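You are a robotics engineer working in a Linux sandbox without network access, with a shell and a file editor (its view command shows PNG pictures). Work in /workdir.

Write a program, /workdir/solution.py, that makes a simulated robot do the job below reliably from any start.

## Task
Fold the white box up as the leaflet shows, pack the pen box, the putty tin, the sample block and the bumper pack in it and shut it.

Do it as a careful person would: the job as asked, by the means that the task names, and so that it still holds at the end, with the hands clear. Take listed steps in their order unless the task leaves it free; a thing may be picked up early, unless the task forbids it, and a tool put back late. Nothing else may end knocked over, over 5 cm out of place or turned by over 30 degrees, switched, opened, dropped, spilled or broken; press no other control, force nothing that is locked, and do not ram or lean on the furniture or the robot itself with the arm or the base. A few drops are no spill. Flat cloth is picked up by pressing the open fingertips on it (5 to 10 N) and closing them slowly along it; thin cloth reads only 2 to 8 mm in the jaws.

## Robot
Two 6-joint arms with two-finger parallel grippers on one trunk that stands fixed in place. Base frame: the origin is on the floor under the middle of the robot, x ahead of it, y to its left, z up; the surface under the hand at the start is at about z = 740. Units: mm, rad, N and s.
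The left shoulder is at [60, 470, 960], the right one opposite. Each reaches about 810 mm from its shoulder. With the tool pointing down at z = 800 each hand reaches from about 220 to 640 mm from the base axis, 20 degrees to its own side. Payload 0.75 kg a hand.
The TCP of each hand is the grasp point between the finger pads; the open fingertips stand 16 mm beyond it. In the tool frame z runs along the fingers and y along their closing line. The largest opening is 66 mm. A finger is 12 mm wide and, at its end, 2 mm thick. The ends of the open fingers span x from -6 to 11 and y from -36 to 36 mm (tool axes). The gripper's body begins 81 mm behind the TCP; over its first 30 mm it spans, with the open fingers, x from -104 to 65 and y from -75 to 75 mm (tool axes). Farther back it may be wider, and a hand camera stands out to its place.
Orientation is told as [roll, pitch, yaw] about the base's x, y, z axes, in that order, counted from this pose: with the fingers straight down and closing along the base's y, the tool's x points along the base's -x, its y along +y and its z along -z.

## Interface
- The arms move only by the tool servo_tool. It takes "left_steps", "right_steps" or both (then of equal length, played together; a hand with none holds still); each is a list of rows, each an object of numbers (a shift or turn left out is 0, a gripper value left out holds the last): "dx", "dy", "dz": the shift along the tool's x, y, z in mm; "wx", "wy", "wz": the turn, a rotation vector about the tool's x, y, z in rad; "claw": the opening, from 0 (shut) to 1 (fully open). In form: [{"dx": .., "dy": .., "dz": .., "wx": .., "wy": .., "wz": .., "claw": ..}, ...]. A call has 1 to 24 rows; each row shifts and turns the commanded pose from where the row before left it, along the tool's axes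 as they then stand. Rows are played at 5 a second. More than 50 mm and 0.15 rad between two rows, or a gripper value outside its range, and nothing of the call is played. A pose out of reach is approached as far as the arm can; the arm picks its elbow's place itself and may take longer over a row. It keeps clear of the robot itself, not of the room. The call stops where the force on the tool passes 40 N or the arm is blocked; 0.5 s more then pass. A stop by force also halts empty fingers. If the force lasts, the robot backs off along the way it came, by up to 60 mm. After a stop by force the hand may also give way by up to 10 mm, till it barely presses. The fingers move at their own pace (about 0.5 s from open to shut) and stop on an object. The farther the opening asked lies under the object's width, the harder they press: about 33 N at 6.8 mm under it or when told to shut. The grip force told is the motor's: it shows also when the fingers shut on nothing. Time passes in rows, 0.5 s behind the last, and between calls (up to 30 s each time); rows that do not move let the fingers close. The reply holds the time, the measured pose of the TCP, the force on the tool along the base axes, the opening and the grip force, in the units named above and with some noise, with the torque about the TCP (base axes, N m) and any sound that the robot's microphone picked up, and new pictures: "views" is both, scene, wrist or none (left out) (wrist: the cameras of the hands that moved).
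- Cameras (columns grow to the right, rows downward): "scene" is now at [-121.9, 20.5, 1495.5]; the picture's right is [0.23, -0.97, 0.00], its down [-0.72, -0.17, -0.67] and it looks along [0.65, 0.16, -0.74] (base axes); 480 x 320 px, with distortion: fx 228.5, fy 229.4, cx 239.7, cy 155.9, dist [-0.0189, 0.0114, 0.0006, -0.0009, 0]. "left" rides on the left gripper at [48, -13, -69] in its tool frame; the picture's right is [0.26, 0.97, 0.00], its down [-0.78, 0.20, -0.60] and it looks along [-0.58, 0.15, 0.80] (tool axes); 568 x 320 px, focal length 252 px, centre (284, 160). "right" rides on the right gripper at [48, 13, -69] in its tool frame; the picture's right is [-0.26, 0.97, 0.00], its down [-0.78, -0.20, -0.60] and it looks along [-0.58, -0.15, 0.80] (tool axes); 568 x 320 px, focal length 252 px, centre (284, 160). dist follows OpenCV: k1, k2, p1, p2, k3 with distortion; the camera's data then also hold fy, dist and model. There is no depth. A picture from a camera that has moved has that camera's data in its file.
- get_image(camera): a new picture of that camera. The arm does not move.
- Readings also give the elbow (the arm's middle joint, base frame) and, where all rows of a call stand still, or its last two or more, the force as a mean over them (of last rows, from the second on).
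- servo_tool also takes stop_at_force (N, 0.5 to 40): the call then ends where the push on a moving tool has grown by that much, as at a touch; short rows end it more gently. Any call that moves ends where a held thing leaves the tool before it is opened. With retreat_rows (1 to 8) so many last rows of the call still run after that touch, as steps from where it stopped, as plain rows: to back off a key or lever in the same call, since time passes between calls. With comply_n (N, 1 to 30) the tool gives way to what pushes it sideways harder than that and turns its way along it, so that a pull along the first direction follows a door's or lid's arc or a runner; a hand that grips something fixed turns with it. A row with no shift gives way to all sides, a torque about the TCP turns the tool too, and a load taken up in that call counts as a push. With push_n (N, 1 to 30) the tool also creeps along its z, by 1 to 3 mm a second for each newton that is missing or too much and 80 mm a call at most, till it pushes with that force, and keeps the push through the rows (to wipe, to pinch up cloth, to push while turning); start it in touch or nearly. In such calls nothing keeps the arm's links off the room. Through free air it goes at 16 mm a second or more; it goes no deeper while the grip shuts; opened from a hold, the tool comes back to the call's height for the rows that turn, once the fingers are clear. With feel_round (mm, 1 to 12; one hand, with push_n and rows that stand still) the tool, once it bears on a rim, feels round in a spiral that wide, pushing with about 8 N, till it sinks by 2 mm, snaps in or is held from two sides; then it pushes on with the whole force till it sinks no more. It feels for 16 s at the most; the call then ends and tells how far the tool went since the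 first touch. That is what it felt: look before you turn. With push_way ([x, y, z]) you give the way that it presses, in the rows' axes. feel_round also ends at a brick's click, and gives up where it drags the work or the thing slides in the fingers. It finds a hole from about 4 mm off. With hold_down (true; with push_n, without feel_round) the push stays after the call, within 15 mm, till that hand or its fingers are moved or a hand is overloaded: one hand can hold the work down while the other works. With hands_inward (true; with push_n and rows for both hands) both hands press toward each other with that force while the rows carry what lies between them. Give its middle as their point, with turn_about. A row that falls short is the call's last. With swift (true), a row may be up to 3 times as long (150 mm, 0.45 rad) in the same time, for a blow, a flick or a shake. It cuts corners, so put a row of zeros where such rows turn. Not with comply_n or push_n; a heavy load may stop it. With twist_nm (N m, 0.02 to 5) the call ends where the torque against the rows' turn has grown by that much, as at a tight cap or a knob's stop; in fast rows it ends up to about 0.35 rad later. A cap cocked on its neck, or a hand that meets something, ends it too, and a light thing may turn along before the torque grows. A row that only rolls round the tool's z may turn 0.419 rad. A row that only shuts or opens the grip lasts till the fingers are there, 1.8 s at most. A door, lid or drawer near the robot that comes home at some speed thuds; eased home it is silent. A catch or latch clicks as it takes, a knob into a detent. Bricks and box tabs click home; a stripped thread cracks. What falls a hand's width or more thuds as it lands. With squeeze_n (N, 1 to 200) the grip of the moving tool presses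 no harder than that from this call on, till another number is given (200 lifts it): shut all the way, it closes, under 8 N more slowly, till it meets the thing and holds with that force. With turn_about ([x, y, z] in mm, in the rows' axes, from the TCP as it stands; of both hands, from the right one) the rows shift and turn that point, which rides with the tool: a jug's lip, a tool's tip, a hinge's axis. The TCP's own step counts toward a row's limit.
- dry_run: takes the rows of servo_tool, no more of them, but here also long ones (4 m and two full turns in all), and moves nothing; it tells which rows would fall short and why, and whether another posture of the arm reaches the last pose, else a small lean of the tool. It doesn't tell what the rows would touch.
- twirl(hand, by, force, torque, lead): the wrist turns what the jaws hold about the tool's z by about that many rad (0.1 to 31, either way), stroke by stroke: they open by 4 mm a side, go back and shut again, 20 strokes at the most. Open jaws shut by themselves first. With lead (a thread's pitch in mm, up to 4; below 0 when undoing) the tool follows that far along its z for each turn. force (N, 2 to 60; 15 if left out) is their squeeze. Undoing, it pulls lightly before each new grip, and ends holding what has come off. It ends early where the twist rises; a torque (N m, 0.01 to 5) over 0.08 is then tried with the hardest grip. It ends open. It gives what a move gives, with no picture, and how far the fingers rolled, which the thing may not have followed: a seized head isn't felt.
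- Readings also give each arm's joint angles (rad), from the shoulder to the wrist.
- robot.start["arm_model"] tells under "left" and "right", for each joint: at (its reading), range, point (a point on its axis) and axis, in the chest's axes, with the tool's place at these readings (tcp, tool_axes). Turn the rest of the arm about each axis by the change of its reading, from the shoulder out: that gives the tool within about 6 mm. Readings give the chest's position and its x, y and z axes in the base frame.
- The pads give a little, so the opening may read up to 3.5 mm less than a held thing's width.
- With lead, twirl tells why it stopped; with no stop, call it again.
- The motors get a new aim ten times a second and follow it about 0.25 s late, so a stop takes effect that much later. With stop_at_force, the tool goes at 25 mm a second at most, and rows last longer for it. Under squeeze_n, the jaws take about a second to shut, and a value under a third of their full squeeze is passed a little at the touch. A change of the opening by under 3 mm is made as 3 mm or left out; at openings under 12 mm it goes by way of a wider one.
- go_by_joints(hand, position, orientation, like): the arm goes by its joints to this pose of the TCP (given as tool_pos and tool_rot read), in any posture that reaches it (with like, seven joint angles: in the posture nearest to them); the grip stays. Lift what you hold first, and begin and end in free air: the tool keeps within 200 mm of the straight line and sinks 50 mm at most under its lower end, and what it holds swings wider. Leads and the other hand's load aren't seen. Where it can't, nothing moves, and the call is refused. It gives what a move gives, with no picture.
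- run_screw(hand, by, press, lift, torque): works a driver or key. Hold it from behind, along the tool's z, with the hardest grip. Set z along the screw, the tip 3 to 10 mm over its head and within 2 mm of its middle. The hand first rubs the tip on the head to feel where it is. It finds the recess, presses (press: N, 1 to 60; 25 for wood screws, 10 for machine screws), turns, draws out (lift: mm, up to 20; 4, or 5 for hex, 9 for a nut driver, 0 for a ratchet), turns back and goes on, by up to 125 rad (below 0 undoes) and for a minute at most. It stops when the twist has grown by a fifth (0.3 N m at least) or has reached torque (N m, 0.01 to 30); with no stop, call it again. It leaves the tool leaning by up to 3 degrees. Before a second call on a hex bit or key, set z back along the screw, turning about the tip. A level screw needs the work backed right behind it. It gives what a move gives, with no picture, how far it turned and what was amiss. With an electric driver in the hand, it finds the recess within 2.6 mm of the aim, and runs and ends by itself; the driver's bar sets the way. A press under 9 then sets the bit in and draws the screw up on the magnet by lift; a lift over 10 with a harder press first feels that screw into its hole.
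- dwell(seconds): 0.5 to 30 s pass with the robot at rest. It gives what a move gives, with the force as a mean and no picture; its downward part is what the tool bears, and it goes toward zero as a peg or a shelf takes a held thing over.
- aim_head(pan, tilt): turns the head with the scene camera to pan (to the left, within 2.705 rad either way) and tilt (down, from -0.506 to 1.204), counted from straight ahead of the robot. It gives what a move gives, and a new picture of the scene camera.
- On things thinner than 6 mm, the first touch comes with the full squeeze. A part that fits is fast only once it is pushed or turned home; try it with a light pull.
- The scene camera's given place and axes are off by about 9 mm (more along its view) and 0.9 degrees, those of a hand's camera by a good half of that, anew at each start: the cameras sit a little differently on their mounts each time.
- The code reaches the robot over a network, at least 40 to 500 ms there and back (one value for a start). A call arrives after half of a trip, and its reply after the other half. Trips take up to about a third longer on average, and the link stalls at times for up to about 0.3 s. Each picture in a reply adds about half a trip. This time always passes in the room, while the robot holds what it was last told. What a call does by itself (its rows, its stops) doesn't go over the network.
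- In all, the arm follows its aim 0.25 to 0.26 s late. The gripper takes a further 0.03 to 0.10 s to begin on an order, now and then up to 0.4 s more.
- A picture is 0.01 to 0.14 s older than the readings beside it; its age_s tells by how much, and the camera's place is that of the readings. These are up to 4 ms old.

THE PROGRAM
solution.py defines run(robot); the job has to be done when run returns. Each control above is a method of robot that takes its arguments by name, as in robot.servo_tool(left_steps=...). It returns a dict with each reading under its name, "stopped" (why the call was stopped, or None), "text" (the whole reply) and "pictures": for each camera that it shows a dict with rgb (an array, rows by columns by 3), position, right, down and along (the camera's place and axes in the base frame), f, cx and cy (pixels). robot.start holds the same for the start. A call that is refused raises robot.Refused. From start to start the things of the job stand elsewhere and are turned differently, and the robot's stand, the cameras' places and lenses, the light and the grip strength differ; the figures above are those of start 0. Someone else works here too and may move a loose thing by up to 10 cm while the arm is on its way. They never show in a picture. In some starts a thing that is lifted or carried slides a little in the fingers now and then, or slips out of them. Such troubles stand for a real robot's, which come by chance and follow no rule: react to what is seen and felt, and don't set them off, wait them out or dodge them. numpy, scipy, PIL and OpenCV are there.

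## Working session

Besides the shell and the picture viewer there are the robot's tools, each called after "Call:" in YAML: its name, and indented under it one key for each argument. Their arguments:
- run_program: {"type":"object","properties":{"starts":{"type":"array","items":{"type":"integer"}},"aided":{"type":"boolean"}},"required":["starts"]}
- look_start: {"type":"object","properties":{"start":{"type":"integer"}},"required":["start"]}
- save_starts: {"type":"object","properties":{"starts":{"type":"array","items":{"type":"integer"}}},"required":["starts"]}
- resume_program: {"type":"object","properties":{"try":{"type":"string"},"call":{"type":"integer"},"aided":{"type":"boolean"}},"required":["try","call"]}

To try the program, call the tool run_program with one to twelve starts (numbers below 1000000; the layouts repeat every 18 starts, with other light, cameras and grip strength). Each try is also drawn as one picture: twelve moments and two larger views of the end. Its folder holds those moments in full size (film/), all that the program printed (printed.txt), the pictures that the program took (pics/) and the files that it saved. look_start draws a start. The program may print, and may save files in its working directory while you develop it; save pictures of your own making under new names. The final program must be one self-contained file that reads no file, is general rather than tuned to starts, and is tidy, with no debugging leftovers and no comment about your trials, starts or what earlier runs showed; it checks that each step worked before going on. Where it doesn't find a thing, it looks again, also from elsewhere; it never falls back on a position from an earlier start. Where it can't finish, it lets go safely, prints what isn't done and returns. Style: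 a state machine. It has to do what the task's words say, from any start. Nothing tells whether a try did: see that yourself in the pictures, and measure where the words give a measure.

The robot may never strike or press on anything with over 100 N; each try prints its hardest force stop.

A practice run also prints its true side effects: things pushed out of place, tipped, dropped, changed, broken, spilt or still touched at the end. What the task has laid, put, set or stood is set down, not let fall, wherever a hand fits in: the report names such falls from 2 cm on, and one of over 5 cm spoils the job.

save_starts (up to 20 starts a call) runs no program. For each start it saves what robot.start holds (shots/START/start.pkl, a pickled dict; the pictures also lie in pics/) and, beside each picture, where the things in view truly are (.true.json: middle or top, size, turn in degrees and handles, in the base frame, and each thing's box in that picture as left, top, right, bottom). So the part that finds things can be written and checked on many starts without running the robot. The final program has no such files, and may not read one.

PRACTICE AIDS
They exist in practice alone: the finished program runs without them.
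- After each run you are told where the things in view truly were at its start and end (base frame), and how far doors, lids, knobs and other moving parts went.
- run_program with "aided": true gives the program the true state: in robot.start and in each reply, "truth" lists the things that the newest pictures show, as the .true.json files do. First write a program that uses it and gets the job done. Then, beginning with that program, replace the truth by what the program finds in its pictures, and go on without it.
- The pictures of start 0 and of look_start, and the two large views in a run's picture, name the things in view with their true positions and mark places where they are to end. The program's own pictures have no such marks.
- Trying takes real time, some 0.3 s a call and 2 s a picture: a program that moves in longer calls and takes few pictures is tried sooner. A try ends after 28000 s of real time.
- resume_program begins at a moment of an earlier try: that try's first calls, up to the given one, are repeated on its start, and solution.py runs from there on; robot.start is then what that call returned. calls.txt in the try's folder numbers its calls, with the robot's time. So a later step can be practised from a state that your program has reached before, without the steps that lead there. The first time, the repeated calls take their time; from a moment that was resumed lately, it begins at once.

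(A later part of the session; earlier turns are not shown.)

```bash
cd /workdir && ls && wc -l src/* dev/*
```

```text
dev
pics
runs
shots
solution.py
src
start0
   175 src/10_geometry.py
   200 src/20_rig.py
   111 src/30_box.py
   200 src/40_vision.py
   145 src/50_planning.py
    49 src/60_job.py
   130 src/65_folds.py
    56 dev/anvil.py
     9 dev/build.py
    13 dev/clamp.py
    55 dev/diag.py
    38 dev/e.py
     5 dev/e2.py
     3 dev/fit0.pkl
    52 dev/fit0.py
   490 dev/fit1.pkl
    73 dev/fit1.py
    39 dev/fit2.py
    32 dev/fit3.py
    50 dev/fit4.py
    27 dev/fitk.py
    21 dev/fitk2.py
    23 dev/fitk3.py
    90 dev/harness.py
    13 dev/kin_check.py
     1 dev/last.sh
    49 dev/lib0.py
    37 dev/lib1.py
    68 dev/lib2.py
     7 dev/load.py
    14 dev/off.py
    25 dev/plot.py
     4 dev/rec.py
    22 dev/roof.py
    20 dev/show.py
    15 dev/t1.py
    19 dev/t2.py
    22 dev/t3.py
    18 dev/t4.py
    21 dev/t5.py
     9 dev/tops.py
    31 dev/twist.py
  2481 total
```

```bash
cd /workdir && cat src/10_geometry.py src/20_rig.py src/30_box.py
```

```text
"""Fold the white box, pack the four things in it and shut it."""
import contextlib
import itertools

import cv2
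import numpy as np
from scipy.spatial.transform import Rotation

# ---------------------------------------------------------------- geometry

TABLE = 740.0
UP = np.array([0.0, 0.0, 1.0])
DOWNWARD = np.diag([-1.0, 1.0, -1.0])
rad, deg, norm = np.radians, np.degrees, np.linalg.norm


class Trouble(Exception):
    """A step could not be done."""


class Stopped(Trouble):
    """The robot ended a move early."""


def vec(*values):
    return np.array(values, float)


def unit(v):
    v = np.asarray(v, float)
    return v / (norm(v, axis=-1, keepdims=True) + 1e-12)


def wrap(angle):
    return (angle + np.pi) % (2 * np.pi) - np.pi


def rot_y(angle):
    c, s = np.cos(angle), np.sin(angle)
    return np.array([[c, 0, s], [0, 1, 0], [-s, 0, c]])


def rot_z(angle):
    c, s = np.cos(angle), np.sin(angle)
    return np.array([[c, -s, 0], [s, c, 0], [0, 0, 1]])


def turn(w):
    """The rotation matrix of a rotation vector."""
    angle = np.sqrt(w[0] ** 2 + w[1] ** 2 + w[2] ** 2) + 1e-12
    k = np.array([[0, -w[2], w[1]], [w[2], 0, -w[0]], [-w[1], w[0], 0]]) / angle
    return np.eye(3) + np.sin(angle) * k + (1 - np.cos(angle)) * k @ k


def rotvec(matrix):
    return Rotation.from_matrix(matrix).as_rotvec()


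def frame(z, y):
    """Axes with this z, and a y as near to the given one as it can be."""
    z = unit(z)
    y = unit(y - z * np.dot(y, z))
    return np.column_stack([np.cross(y, z), y, z])


class Pose:
    """A rigid motion: calling it moves points, @ chains two."""

    def __init__(self, p=(0, 0, 0), R=np.eye(3)):
        self.p, self.R = np.asarray(p, float), R

    def __call__(self, points):
        return np.asarray(points, float) @ self.R.T + self.p

    def __matmul__(self, other):
        return Pose(self.R @ other.p + self.p, self.R @ other.R)

    def back(self, points):
        return (np.asarray(points, float) - self.p) @ self.R

    def inverse(self):
        return Pose(-self.p @ self.R, self.R.T)

    def shifted(self, by):
        return Pose(self.p + by, self.R)

    def toward(self, other, part):
        return Pose(self.p + part * (other.p - self.p), self.R @ turn(part * rotvec(self.R.T @ other.R)))


def about(pivot, w):
    """The turn by the rotation vector w about a point."""
    R = turn(w)
    return Pose(pivot - R @ pivot, R)


# ---------------------------------------------------------------- the arms' build

SIDE = {"left": 1.0, "right": -1.0}
SHOULDER = {hand: vec(60, 470 * side, 960) for hand, side in SIDE.items()}
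UPPER_ARM, FOREARM, HAND = vec(59.5, 0, 300), 300.05, 199.75
JOINT_LOW = vec(-3.0, -1.78, 0.33, -3.0, -1.79, -2.97)
JOINT_HIGH = vec(3.0, 1.20, 3.05, 3.0, 2.15, 2.97)
JAW = 66.0


def links(hand, q):
    """The elbow, the wrist and the tool's pose at these joint angles."""
    s = -SIDE[hand]
    R = rot_z(s * q[0]) @ rot_y(q[1])
    elbow = SHOULDER[hand] + R @ UPPER_ARM
    R = R @ rot_y(q[2])
    wrist = elbow + R[:, 2] * FOREARM
    R = R @ rot_z(s * q[3]) @ rot_y(q[4]) @ rot_z(s * q[5])
    return elbow, wrist, Pose(wrist + R[:, 2] * HAND, R)


def forward(hand, q):
    return links(hand, q)[2]


def postures(hand, pose):
    """The joint angles, wrist bent down and wrist bent up, that give a pose; none if it is too far."""
    s = -SIDE[hand]
    wrist = pose.p - pose.R[:, 2] * HAND - SHOULDER[hand]
    upper, kink = norm(UPPER_ARM), np.arctan2(UPPER_ARM[0], UPPER_ARM[2])
    cosine = (wrist @ wrist - upper ** 2 - FOREARM ** 2) / (2 * upper * FOREARM)
    if abs(cosine) > 1:
        return []
    bend, waist = np.arccos(cosine), np.arctan2(wrist[1], wrist[0])
    lean = (np.arctan2(np.hypot(wrist[0], wrist[1]), wrist[2]) - kink
            - np.arctan2(FOREARM * np.sin(bend), upper + FOREARM * cosine))
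    M = (rot_z(waist) @ rot_y(lean + bend + kink)).T @ pose.R
    return [vec(s * waist, lean, bend + kink, s * np.arctan2(k * M[1, 2], k * M[0, 2]),
                k * np.arccos(np.clip(M[2, 2], -1, 1)), s * np.arctan2(k * M[2, 1], -k * M[2, 0])) for k in (1, -1)]


def nearest_posture(hand, pose, near):
    found = postures(hand, pose)
    return min(found, key=lambda q: abs(wrap(q - near)).sum()) if found else None


def in_range(q):
    return q is not None and bool((q > JOINT_LOW).all() and (q < JOINT_HIGH).all())


def gravity_load(q):
    """The torque of the arm's weight on each joint, in N m."""
    slope = q[1] + q[2]
    elbow = 3.44 * np.sin(slope) + 0.68 * (np.sin(slope) * np.cos(q[4]) + np.cos(slope) * np.sin(q[4]) * np.cos(q[3]))
    return vec(0, 6.1 * np.sin(q[1] + 0.166) + elbow, elbow, -0.68 * np.sin(slope) * np.sin(q[4]) * np.sin(q[3]),
               0.68 * (np.cos(slope) * np.sin(q[4]) + np.sin(slope) * np.cos(q[4]) * np.cos(q[3])), 0)


def levers(hand, q):
    """For each joint, how far the fingertips go as it turns, in metres a radian."""
    tips = np.array([forward(hand, q + step)(fingertip()) for step in np.eye(7, 6) * 1e-4])
    return (tips[:6] - tips[6]) * 10


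def fingertip(opening=0.0, side=0.0):
    """The middle of a finger's end in the tool's frame."""
    return vec(3.8, side * opening / 2, 15.9)


def low_corner(R, opening=0.0, side=0.0, normal=UP):
    """The corner of a finger's end that first meets a face with this normal when the tool has these axes."""
    x, y, _ = normal @ R
    across = np.clip(side - 2 * np.clip(10 * y, -1, 1), side - 1, side + 1) if side else -np.clip(20 * y, -2, 2)
    return fingertip(opening, side) + vec(-5 * np.clip(10 * x, -1, 1), 1.3 * across, 0)


def tip_at(point, R, tip=fingertip()):
    """The tool's pose that puts a point of the hand at a place."""
    return Pose(point - R @ tip, R)


# ---------------------------------------------------------------- moving the arms

JOINT_PLAY = vec(4.6, 4.7, 7.8, 2.7, 1.8, 5.2) / 1000
PLAY_BY_LOAD = vec(0, 1.16, 0, 0, 0, 0) / 1000
JOINT_DROOP = vec(0, 2.9, 2.86, 13, 10, 0) / 1000
JOINT_STIFFNESS = vec(72, 275, 215, 72, 100, 22)


def rows_for(change):
    """How many rows a change of push needs: the arms are soft, so the command has far to go."""
    return int(norm(change * (1, 1, 0.4)) / 4) + 1


class Arm:
    """One arm: where it is wanted, what it was told, and how its readings differ from the truth."""

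    def __init__(self, rig, name):
        self.rig, self.name = rig, name
        self.errors = np.zeros(14)    # six joint offsets, two sags, the camera's shift and turn on its mount
        self.claw = self.opening() / JAW
        self.forget(self.read_pose())

    def forget(self, told):
        """Begin anew from where the arm stands."""
        self.told = told
        self.q = self.drive = self.joints()
        self.lead = np.zeros(6)       # which way each joint last went
        self.trim = np.zeros(6)
        self.push = np.zeros(3)       # the force that the fingertips are to press with

    def read_pose(self):
        reply = self.rig.reply
        R = Rotation.from_euler("xyz", reply[self.name + "_tool_rot"]).as_matrix() @ DOWNWARD
        return Pose(reply[self.name + "_tool_pos"], R)

    def read_joints(self):
        return np.delete(self.rig.reply[self.name + "_joint angles"], 2)

    def opening(self):
        return self.rig.reply[self.name + "_opening"]

    def force(self):
        return np.array(self.rig.reply[self.name + "_ft_force"])

    def offsets(self, q, errors=None):
        errors = self.errors if errors is None else errors
        return errors[:6] + vec(0, errors[6] / 10, errors[7] / 4, 0, 0, 0) * gravity_load(q)

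    def joints(self):
        q = self.read_joints()
        return q + self.offsets(q)

    def pose(self):
        """Where the tool is."""
        return forward(self.name, self.joints())

    def aim(self):
        """Where the tool is wanted."""
        return forward(self.name, self.q)

    def lag(self):
        """How far the fingertips are short of where they are wanted."""
        return self.aim()(fingertip()) - self.pose()(fingertip())

    def stiffness(self):
        """The force at the fingertips for each millimetre that they are held back."""
        lever = levers(self.name, self.q)
        return np.linalg.inv(1000 * lever.T @ (lever / JOINT_STIFFNESS[:, None]))

    def row_to(self, q):
        """The row that takes the arm to these true joint angles, with friction and droop made up for."""
        load = gravity_load(q)
        drive = q + levers(self.name, q) @ self.push / JOINT_STIFFNESS if self.push.any() else q
        self.lead = np.clip(self.lead + (drive - self.drive) / 0.001, -1, 1)
        self.q, self.drive = q, drive
        step = self.told.inverse() @ forward(self.name, drive - self.offsets(q) - JOINT_DROOP * load + self.trim
                                             + (JOINT_PLAY + PLAY_BY_LOAD * abs(load)) * self.lead)
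        shift, w = step.p.round(1), rotvec(step.R).round(3)
        self.told = self.told @ Pose(shift, turn(w))
        return dict(zip(("dx", "dy", "dz", "wx", "wy", "wz"), map(float, [*shift, *w])))

    def through(self, poses, step=25.0, start=None):
        """Joint angles along straight lines through these poses, or None where that is out of reach."""
        q = self.q if start is None else start
        here, path = forward(self.name, q), []
        for pose in poses:
            count = int(max(norm(pose.p - here.p), 250 * norm(rotvec(here.R.T @ pose.R))) / step) + 1
            for i in range(1, count + 1):
                before, q = q, nearest_posture(self.name, here.toward(pose, i / count), q)
                if not in_range(q) or abs(q - before).max() > 0.7:
                    return None
                path.append(q)
            here = pose
        return path

    def swing(self, goal, start=None):
        """Joint angles on the direct way to a posture."""
        start = self.q if start is None else start
        marks = [forward(self.name, q) for q in np.linspace(start, goal, 9)]
        longest = max(max(norm(a.p - b.p) / 32, norm(rotvec(a.R.T @ b.R)) / 0.11) for a, b in zip(marks, marks[1:]))
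        return list(np.linspace(start, goal, int(max(8 * longest, abs(goal - start).max() / 0.2)) + 2)[1:])


class Rig:
    """The robot with its two arms and its newest readings."""

    def __init__(self, robot):
        self.robot, self.reply = robot, robot.start
        self.arms = {name: Arm(self, name) for name in SIDE}

    def call(self, control, **arguments):
        reply = getattr(self.robot, control)(**arguments)
        if "time" in reply:
            self.reply = reply
        return reply

    def anchor(self, arm, pose):
        """Go to an absolute pose in free air, so that the commanded pose is known exactly."""
        self.call("go_by_joints", hand=arm.name, position=pose.p.tolist(),
                  orientation=Rotation.from_matrix(pose.R @ DOWNWARD).as_euler("xyz").tolist(),
                  like=list(self.reply[arm.name + "_joint angles"]))
        arm.forget(pose)

    def play(self, paths, claws=None, pushes=None, **how):
        """Play joint paths of one arm or both. An opening or a push is one value to go to, or one for each row."""
        tracks = {}
        for arm, path in paths.items():
            claw, push = (claws or {}).get(arm), (pushes or {}).get(arm)
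            push = arm.push if push is None else np.array(push, float)
            if push.ndim == 1:
                push = np.linspace(arm.push, push, max(len(path), rows_for(push - arm.push)) + 1)[1:]
            tracks[arm] = (path, push, [None] if claw is None else np.atleast_1d(claw))
        count = max(len(track) for three in tracks.values() for track in three)
        for first in range(0, count, 24):
            steps = {arm.name + "_steps": [] for arm in tracks}
            for arm, i in itertools.product(tracks, range(first, min(first + 24, count))):
                q, arm.push, claw = (track[min(i, len(track) - 1)] for track in tracks[arm])
                row = arm.row_to(q)
                if claw is not None:
                    arm.claw = row["claw"] = float(claw)
                steps[arm.name + "_steps"].append(row)
            stopped = self.call("servo_tool", **steps, **how)["stopped"]
            if stopped:
                for arm in tracks:
                    arm.forget(arm.read_pose())
                raise Stopped(stopped)

    def move(self, arm, *poses, step=25.0, claw=None, push=None, **how):
        path = arm.through(poses, step)
        if path is None:
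            raise Trouble(f"the {arm.name} hand can't reach")
        self.play({arm: path or [arm.q]}, {arm: claw}, {arm: push}, **how)

    def follow(self, arm, poses, pushes, step=8.0, holder=None):
        """Move through poses with a push for each, while a hand that holds the work pushes back."""
        path, forces = [arm.q], [arm.push]
        for pose, push in zip(poses, pushes):
            leg = arm.through([pose], step, path[-1])
            if leg is None:
                raise Trouble(f"the {arm.name} hand can't reach")
            leg += [leg[-1]] * (rows_for(push - forces[-1]) - len(leg))
            path += leg
            forces += list(np.linspace(forces[-1], push, len(leg) + 1)[1:])
        paths, pushes = {arm: path[1:]}, {arm: forces[1:]}
        if holder:
            paths[holder], pushes[holder] = [holder.q], [holder.push * UP - force * (0.55, 0.55, 0) for force in forces[1:]]
        self.play(paths, pushes=pushes)

    def step(self, arm, pose, claw=None, most=12.0):
        """Go on to a pose against a load, pushing the harder the more the last step fell short."""
        push = arm.push + 0.6 * arm.stiffness() @ arm.lag()
        self.move(arm, pose, step=12, claw=claw, push=push * min(1, most / (norm(push) + 1e-9)))

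    def press(self, arm, force):
        """Bear down with a force, as the arm feels it."""
        for _ in range(3):
            change = (arm.force()[2] - force) * UP
            if norm(change) < 2.5:
                return
            arm.push = arm.push + change
            arm.drive = arm.drive + levers(arm.name, arm.q) @ change / JOINT_STIFFNESS
            self.move(arm)

    def shift(self, arm, by, **how):
        self.move(arm, arm.aim().shifted(by), **how)

    def settle(self, *arms, within=1.2):
        """In free air, trim the commands till the tools are where they are wanted."""
        for _ in range(3):
            off = [arm for arm in arms if norm(arm.pose().p - arm.aim().p) > within]
            if not off:
                return
            for arm in off:
                miss = arm.q - arm.joints()
                miss[abs(miss) < 0.0012] = 0
                arm.trim += 0.9 * miss
                arm.lead = np.clip(arm.lead + miss / 0.0015, -1, 1)
            self.play({arm: [arm.q] for arm in off})


# ---------------------------------------------------------------- the box

CARD = 741.2


def mirrored(half):
    return half + [(-x, y) for x, y in half[::-1]]


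def box_panels():
    """Each panel's parent, crease point, crease axis and outline on the flat blank (y toward the lid)."""
    panels = {
        "base": (None, (0, 0), (1, 0), mirrored([(91.5, -96.5), (91.5, 96.5)])),
        "front": ("base", (0, -96.5), (-1, 0), mirrored([(93.8, -145.6), (93.8, -96.5)])),
        "rim": ("front", (0, -145.6), (-1, 0), mirrored([(89.3, -152.3), (89.3, -145.6)])),
        "inner": ("rim", (0, -152.3), (-1, 0), mirrored([(86.8, -197.6), (89.3, -152.3)])),
        "back": ("base", (0, 96.5), (1, 0), mirrored([(90.7, 96.5), (90.7, 145.8)])),
        "lid": ("back", (0, 145.8), (1, 0), mirrored([(87.3, 145.8), (87.3, 328.4)])),
        "flap": ("lid", (0, 328.4), (1, 0), mirrored([(82.2, 328.4), (71, 369)])),
    }
    for s, mark in ((1, "+"), (-1, "-")):
        def sided(points):
            return [(s * x, y) for x, y in points[::s]]
        panels["side" + mark] = ("base", (s * 91.5, 0), (0, -s),
                                 sided([(91.5, -93), (141, -93), (141, 93), (91.5, 93)]))
        panels["front ear" + mark] = ("side" + mark, (s * 117, -93), (-1, 0),
                                      sided([(95.3, -93), (95.3, -151.5), (129, -151.5), (139, -132), (139, -93)]))
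        panels["back ear" + mark] = ("side" + mark, (s * 117, 93), (1, 0),
                                     sided([(93.5, 93), (139, 93), (138.5, 128.3), (127.8, 148.4), (93.5, 148.4)]))
        panels["wing" + mark] = ("lid", (s * 87.5, 237), (0, -s),
                                 sided([(87.5, 150.8), (97, 154), (107, 163), (117, 177), (126.6, 196.4),
                                        (126.5, 305.7), (87.5, 321)]))
    return {name: (parent, vec(*pivot, 0), vec(*axis, 0), np.array([(x, y, 0.0) for x, y in outline]))
            for name, (parent, pivot, axis, outline) in panels.items()}


PANELS = box_panels()
CREASES = [name for name in PANELS if name != "base"]


class Box:
    """Where the box lies on the table, and each crease's angle in degrees."""

    def __init__(self, x, y, yaw, angles=None):
        self.place = vec(x, y, yaw)
        self.angles = dict.fromkeys(CREASES, 0.0)
        self.angles.update(angles or {})

    def pose(self):
        return Pose((*self.place[:2], CARD), rot_z(self.place[2]))

    def folded(self, angles):
        return Box(*self.place, {**self.angles, **angles})

    def frames(self):
        """For each panel, the motion that takes the flat blank's points to where they are."""
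        frames = {"base": self.pose()}
        for name in CREASES:
            parent, pivot, axis, _ = PANELS[name]
            frames[name] = frames[parent] @ about(pivot, axis * rad(self.angles[name]))
        return frames

    def crease(self, name):
        """Axes on a panel's crease: x toward its parent, y along the crease, z off the parent's inner face."""
        parent, pivot, axis, _ = PANELS[name]
        return self.frames()[parent] @ Pose(pivot, frame(UP, axis))


def inside_by(outline, points):
    """How far points lie within a convex outline that runs anticlockwise; negative outside."""
    along = unit(np.roll(outline, -1, 0) - outline)[:, :2]
    inward = along[:, ::-1] * (-1, 1)
    return (points[..., :2] @ inward.T - (outline[:, :2] * inward).sum(1)).min(-1)


def cut_edges():
    """Points along the blank's cut edges: panel, place, direction, and the free width beside each."""
    runs = []
    for name, (_, _, _, outline) in PANELS.items():
        runs += [(name, a, b, None) for a, b in zip(outline, np.roll(outline, -1, 0))]
    for x in (-69, 32.5):
        runs += [("base", vec(x, -86, 0), vec(x + 36.5, -86, 0), 4.5),
                 ("base", vec(x + 36.5, -90.5, 0), vec(x, -90.5, 0), 4.5)]
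    found = []
    for name, a, b, gap in runs:
        along = unit(b - a)
        count = max(1, round(norm(b - a) / 5))
        for i in range(count):
            point = a + (b - a) * (i + 0.5) / count
            if point[1] < -197 and 34 < abs(point[0]) < 68:
                point[1] = -200.4
            beside = point + np.outer(np.arange(0.7, 30), np.cross(along, UP))
            covered = np.any([inside_by(panel[3], beside) > -0.2 for panel in PANELS.values()], 0)
            free = gap or (float(covered.argmax()) if covered.any() else 99.0)
            if free > 0:
                found.append((name, point, along, free))
    return [np.array(column) for column in zip(*found)]


EDGE_PANEL, EDGE_POINT, EDGE_ALONG, EDGE_FREE = cut_edges()
EDGES_OF = {name: np.flatnonzero(EDGE_PANEL == name) for name in PANELS}


def placed(frames, flat=EDGE_POINT):
    """Where points that belong to the cut edges are."""
    points = np.empty_like(flat)
    for name, rows in EDGES_OF.items():
        points[rows] = frames[name](flat[rows])
    return points
```

```bash
cd /workdir && cat src/50_planning.py src/60_job.py src/65_folds.py
```

```text
# ---------------------------------------------------------------- keeping clear

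HAND_BALLS = np.array([(0, y, -93, 21) for y in (-58, -30, 0, 30, 58)] + [
    (0, 0, -130, 34), (0, 0, -170, 34), (0, 0, -200, 40), (-83, 0, -114, 31), (-48, 0, -120, 20), (52, 0, -74, 20)],
    float)
FINGER_BALLS = np.array([(3.8, 1, 11, 4), (3, 4, 2, 6.5), (2, 7, -10, 11), (1, 11, -28, 16), (0, 12, -55, 20)])
FINGERS = 2 * len(FINGER_BALLS)
DECK_FRONT, DECK_TOP = 165.0, 840.0


def arm_balls(hand, q, opening):
    """Balls that cover an arm, fingers first: their middles and radii."""
    elbow, wrist, tool = links(hand, q)
    finger = FINGER_BALLS + (0, opening / 2, 0, 0)
    balls = np.vstack([finger, finger * (1, -1, 1, 1), HAND_BALLS])
    return np.vstack([tool(balls[:, :3]), np.linspace(wrist, elbow, 7)[1:]]), np.r_[balls[:, 3], [38.0] * 6]


class Obstacles:
    """What an arm must keep off: table, deck, leaflet, the other arm and the box."""

    def __init__(self, arm, other, box, leaflet):
        self.arm, self.leaflet = arm, leaflet
        self.other = arm_balls(other.name, other.q, other.claw * JAW)
        self.frames = box.frames() if box else {}

    def gaps(self, q, opening=None):
        """Each ball's distance from the table, from the box, and from all the rest."""
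        middles, radii = arm_balls(self.arm.name, q, self.arm.claw * JAW if opening is None else opening)
        rest = (norm(middles[:, None] - self.other[0], axis=2) - self.other[1]).min(1)
        rest = np.minimum(rest, np.maximum(middles[:, 0] - DECK_FRONT, middles[:, 2] - DECK_TOP))
        if self.leaflet:
            local = self.leaflet.back(middles)
            beside = np.maximum(abs(local[:, 1]) - 200, local[:, 2] - 280)
            rest = np.minimum(rest, np.maximum(0.2 * local[:, 2] - local[:, 0], beside))
        box = np.full(len(radii), 1e3)
        for name, placing in self.frames.items():
            local = placing.back(middles)
            box = np.minimum(box, np.hypot(local[:, 2], np.minimum(inside_by(PANELS[name][3], local), 0)))
        return middles[:, 2] - TABLE - radii, box - radii, rest - radii

    def room(self, q):
        table, box, rest = self.gaps(q)
        return min(table.min() - 20, box.min(), rest.min())

    def ease(self, poses, opening):
        """How well the arm can pass through these poses: 1 with room to spare, under 0 not at all."""
        worst, before = 1.0, None
        for pose in poses:
            q = (postures(self.arm.name, pose) or [None])[0]
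            if not in_range(q) or (before is not None and abs(q - before).max() > 1.5):
                return -9.0
            table, box, rest = self.gaps(q, opening)
            worst = min(worst, (q[2] - 0.4) / 0.35, (q[4] - 0.12) / 0.25, (2.97 - abs(q[5])) / 0.3,
                        table[FINGERS:].min() / 20, box[FINGERS:].min() / 12, rest.min() / 25)
            before = q
            if worst < 0:
                break
        return worst

    def route(self, goal, start=None):
        """A clear joint path to a posture: direct if it can be, else by way of one or two others."""
        arm = self.arm
        start = arm.q if start is None else start
        ends = [(forward(arm.name, q).p, self.room(q)) for q in (start, goal)]

        def leg(a, b):
            path = arm.swing(b, a)
            for q in np.linspace(a, b, 2 * len(path) + 1)[1:]:
                place = forward(arm.name, q).p
                if self.room(q) < min([18.0] + [room - 1 + 0.15 * norm(place - p) for p, room in ends]):
                    return None
            return path

        direct = leg(start, goal)
        if direct:
            return direct
        chance = np.random.default_rng(0)
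        outs, ins = [], []
        for attempt in range(300):
            scatter = min(1.0, attempt / 60)
            part = (0, 1, 0.5)[attempt % 3] if attempt < 18 else chance.uniform()
            via = (start + part * (goal - start) + scatter * chance.normal(size=6) * (0.3, 0.2, 0.3, 0.4, 0.3, 0.4)
                   - vec(0, 0.08 + 0.07 * (attempt // 3 % 6), 0, 0, 0, 0))
            if not in_range(via):
                continue
            out, into = leg(start, via), leg(via, goal)
            if out and into:
                return out + into
            for other, rest in (ins if out else outs if into else [])[-4:]:
                link = leg(via, other) if out else leg(other, via)
                if link:
                    return out + link + rest if out else rest + link + into
            if out or into:
                (outs if out else ins).append((via, out or into))
        raise Trouble(f"no clear way for the {arm.name} arm")


def leaning(hand, point, out, sideways=0.0, roll=0.0):
    """Tool axes at a point: fingers down, leaning away from the shoulder and sideways."""
    away = point - SHOULDER[hand]
    return rot_z(np.arctan2(away[1], away[0])) @ turn(vec(sideways, -out, 0)) @ DOWNWARD @ rot_z(roll)


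def survey_postures(arm, box, obstacles):
    """Postures from which the hand's camera sees the flat blank so that its pictures tell the arm's errors."""
    chance = np.random.default_rng(1)
    points, along = box.pose()(EDGE_POINT[EDGE_FREE > 9]), EDGE_ALONG[EDGE_FREE > 9] @ box.pose().R.T
    mount, known, chosen = camera_mount(arm.name), np.eye(14), []

    def camera(q, errors):
        return forward(arm.name, q + arm.offsets(q, errors)) @ mount @ nudge(errors[8:])

    def information(q):
        eye = camera(q, np.zeros(14))
        local = eye.back(points)
        u, v = (local[:, :2] / np.maximum(local[:, 2:], 1)).T
        seen = (abs(u) < 1.0) & (abs(v) < 0.55) & ((v < -0.25) | (abs(u) < 0.25))
        if seen.sum() < 50:
            return np.zeros((14, 14))
        normals = unit(np.cross(local[seen], along[seen] @ eye.R))
        J = np.hstack([normals, np.cross(local[seen], normals)]) * 250 / norm(local[seen], axis=1)[:, None]
        steps = [eye.inverse() @ camera(q, errors) for errors in np.diag(ARM_ERRORS)]
        K = np.array([np.r_[step.p, step.R[2, 1], step.R[0, 2], step.R[1, 0]] for step in steps]).T
        doubt = np.linalg.inv(0.3 * J.T @ J + 1e-6 * np.eye(6)) + np.diag([0.3] * 3 + [4e-6] * 3)
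        return K.T @ np.linalg.solve(doubt, K)

    for roll in (0, 0.9, 1.7, 2.4, 0.4, -0.9, -1.7, -2.4):
        candidates = []
        for _ in range(1500):
            place = box.pose()(chance.uniform((-170, -260, 65), (140, 380, 170)))
            R = leaning(arm.name, place, chance.uniform(-0.3, 0.8), chance.uniform(-0.6, 0.6),
                        roll + chance.uniform(-0.3, 0.3))
            q = (postures(arm.name, Pose(place, R)) or [None])[0]
            if in_range(q) and q[4] > 0.35 and abs(q[3]) < 1.3 and q[2] > 0.5 and obstacles.room(q) > 30:
                candidates.append((q, information(q)))
                if len(candidates) == 50:
                    break
        if candidates:
            q, gained = max(candidates, key=lambda c: np.linalg.slogdet(known + c[1])[1])
            known = known + gained
            chosen.append(q)
    return chosen


# ---------------------------------------------------------------- the job

LEANS = (20, -20, 28, -28, 10, -10, 36, -36, 43, -43)


class Job:
    def __init__(self, robot):
        self.rig = Rig(robot)
        self.left, self.right = self.rig.arms["left"], self.rig.arms["right"]
        self.head_errors = np.zeros(6)
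        self.box = self.leaflet = None

    def other(self, arm):
        return self.right if arm is self.left else self.left

    def obstacles(self, arm):
        return Obstacles(arm, self.other(arm), self.box, self.leaflet)

    def view(self, arm=None):
        name = arm.name if arm else "scene"
        return View(self.rig.call("get_image", camera=name)["pictures"][name], arm, self.head_errors)

    def travel(self, arm, q, claw=None):
        arm.trim *= 0.3
        self.rig.play({arm: self.obstacles(arm).route(q) + [q]}, None if claw is None else {arm: claw})

    def rest_pose(self, arm):
        return Pose((300, 480 * SIDE[arm.name], 1000), DOWNWARD)

    def rest(self, arm):
        self.travel(arm, postures(arm.name, self.rest_pose(arm))[0])

    def survey(self):
        rig = self.rig
        for arm in rig.arms.values():
            rig.anchor(arm, self.rest_pose(arm))
        rig.call("aim_head", pan=0.0, tilt=0.85)
        views = [self.view()]
        self.box = find_blank(views[0])
        self.leaflet = Pose((self.box.place[0] + 220, self.box.place[1], TABLE))
        for arm in rig.arms.values():
            for q in survey_postures(arm, self.box, self.obstacles(arm)):
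                self.travel(arm, q)
                views.append(self.view(arm))
            self.rest(arm)
        self.head_errors, miss = calibrate(views, list(rig.arms.values()), self.box)
        note("calibrated", miss, self.box.place)

    # ------------------------------------------------------------ strokes

    def best(self, arm, stroke, options, opening=JAW):
        """The first of the options that lets the arm do a stroke with ease, else the easiest."""
        obstacles, best = self.obstacles(arm), (0.0, None)
        for option in options:
            ease = obstacles.ease(stroke(*option), opening)
            if ease > best[0]:
                best = (ease, option)
            if ease >= 1:
                break
        if best[1] is None:
            raise Trouble(f"the {arm.name} hand has no room")
        note("best", arm.name, round(best[0], 2), best[1])
        return best[1]

    def approach(self, arm, pose, claw, way=25 * UP):
        self.travel(arm, postures(arm.name, pose.shifted(way))[0], claw)
        self.rig.move(arm, pose, step=8)

    def leave(self, arm, by=45 * UP):
        self.rig.follow(arm, [arm.aim(), arm.aim().shifted(by)], [0 * UP, 0 * UP], step=12)

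    def hold(self, arm, x, y, force=26.0):
        """Press the card to the table with both fingertips."""
        point = self.box.pose()((x, y, 1.5))

        def stroke(swing, lean):
            R = rot_z(rad(swing) * -SIDE[arm.name]) @ leaning(arm.name, point, rad(lean))
            return [tip_at(point + height * UP, R, low_corner(R)) for height in (0, 60)]

        option = self.best(arm, stroke, itertools.product((20, 35, 0, -20), (38, 30, 20, 45, 10)))
        self.approach(arm, stroke(*option)[0], 1.0, 60 * UP)
        self.rig.move(arm, push=-force * UP)

    def astride(self, name, lean, flip, tilt):
        """Tool axes with the jaws across a crease, leaning along it and tilted about it."""
        axes = frame(vec(0, np.sin(rad(lean)), -np.cos(rad(lean))), vec(-flip, 0, 0))
        return self.box.crease(name).R @ rot_y(rad(tilt)) @ axes

    def touch_down(self, arm, pose, claw):
        """Set a fingertip down on what should be at a pose. Returns how much higher that really is."""
        self.approach(arm, pose.shifted(UP), claw, 18 * UP)
        self.rig.move(arm, pose, push=-7 * UP)
        return (arm.pose().p - pose.p) * UP

    def fold_up(self, arm, name, width, along, peak, give=13.0):
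        """Fold a flat panel up. A finger presses into its edge and lifts it, each time with a deeper hold."""
        rig, crease = self.rig, self.box.crease(name)
        inward = crease.R[:, 0]

        def stroke(lean, flip, start=0.0, end=peak):
            R = self.astride(name, lean, flip, -6)
            depth = min(width * np.sin(rad(start)), 14)
            tips = [rot_y(a) @ (-width, along, -1.2) + depth * rot_y(max(a, rad(79)))[:, 0] for a in arc(start, end)]
            return [tip_at(crease(tip), R, low_corner(R, JAW, flip)) for tip in [tips[0] - (7 + depth / 3, 0, 0)] + tips]

        def arc(start, end):
            return rad(start + (end - start) * np.linspace(0, 1, 7 + int((end - start) / 18)) ** 1.5)

        def lift(poses, start, end, bite):
            rig.follow(arm, poses[2:], [crease.R @ rot_y(a) @ (np.interp(deg(a), (35, 85), (bite, 0)), 0,
                                                                np.interp(deg(a) - start, (0, 12, 90), (0, 135, 180)) / width)
                                        for a in arc(start, end)[1:]])

        option = self.best(arm, stroke, itertools.product(LEANS, (1, -1)))
        rest = max(self.box.angles[name], 0)
        higher = self.touch_down(arm, stroke(*option)[0], 1.0)
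        for bite in (7, 6, 8, 5, 9) * 2:
            end = give + (16 if rest < 4 else 42)
            poses = [pose.shifted(higher) for pose in stroke(*option, rest, end)]
            rig.follow(arm, [poses[0], poses[1], poses[1]], [0 * UP, 7 * inward, 8 * inward - 3 * UP] if rest < 4 else [0 * UP, 3 * inward, 4 * inward])
            met = arm.pose().p - poses[1].p
            lift([pose.shifted(met) for pose in poses], rest, end, bite * (1 if rest < 4 and width < 60 else 0.7))
            reached = arm.pose().p - met - poses[-1].p
            if reached @ inward < 5:
                rest = 0.59 * (end + deg(reached[2] / width) - give)
            note('rest', rest)
            rig.follow(arm, [poses[-1], poses[0].shifted((poses[-1].p - poses[0].p) * UP / 2)], [0 * UP] * 2, step=12)
            if rest > 17:
                break
        else:
            raise Trouble(f"the {name} doesn't come up")
        self.box.angles[name] = rest
        if peak > 60:
            poses = stroke(*option, rest, peak)
            rig.follow(arm, poses[:2], [0 * UP, 3 * inward])
            lift(poses, rest, peak, 4)
            rig.call("dwell", seconds=7)
            rig.follow(arm, [poses[-3], poses[-5], poses[-5].shifted(crease.R @ (-8, 0, 30))], [0 * UP] * 3, step=12)

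    def fold_ear(self, arm, name, peak):
        """Sweep an ear round its crease with the shut fingers."""
        _, pivot, _, _ = PANELS[name]
        now = self.box.angles[name]
        way = np.sign(peak - now)
        spot = vec(np.sign(pivot[0]) * 120, np.sign(pivot[1]) * 130, -9 * way)
        frames = [self.box.folded({name: angle}).frames()[name] for angle in np.linspace(now - 22 * way, peak, 12)]
        rise = 45 * np.sign(pivot[0]) * frames[0].R[:, 0]

        def stroke(*option):
            R = leaning(arm.name, frames[0](spot), *rad(option))
            return [tip_at(placing(spot), R) for placing in frames]

        options = sorted(itertools.product((-10, 0, 10, 20, 30), (0, -15, 15), (0,)),
                         key=lambda option: stroke(*option)[0].R[:, 2] @ rise)
        poses = stroke(*self.best(arm, stroke, options, 0.0))
        self.approach(arm, poses[0], 0.0, rise)
        self.rig.follow(arm, poses[1:], [way * placing.R[:, 2] for placing in frames[1:]], step=14)
        self.rig.call("dwell", seconds=5)
        self.rig.follow(arm, [poses[-3], poses[-5], poses[-7], poses[-7].shifted(rise)], [0 * UP] * 4, step=16)

    def slide(self, goal):
        """Slide the flat blank to a place with a hand pressed on each end."""
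        spots = {self.front_arm: vec(0, -60, 1.5), self.lid_arm: vec(0, 220, 1.5)}
        count = int(max(norm(goal[:2] - self.box.place[:2]), 200 * abs(goal[2] - self.box.place[2])) / 6) + 2
        boxes = [Box(*place).pose() for place in np.linspace(self.box.place, goal, count)]
        paths, pushes = {}, {}
        for arm, spot in spots.items():
            def stroke(lean):
                R = leaning(arm.name, boxes[0](spot), rad(lean))
                return [tip_at(box(spot), R, low_corner(R)) for box in boxes]
            poses = stroke(*self.best(arm, stroke, [(10,), (20,), (30,), (0,), (40,)], 0.0))
            self.approach(arm, poses[0], 0.0)
            self.rig.move(arm, push=-16 * UP)
            paths[arm] = arm.through(poses[1:])
        self.rig.play(paths)
        for arm in spots:
            self.leave(arm)
```

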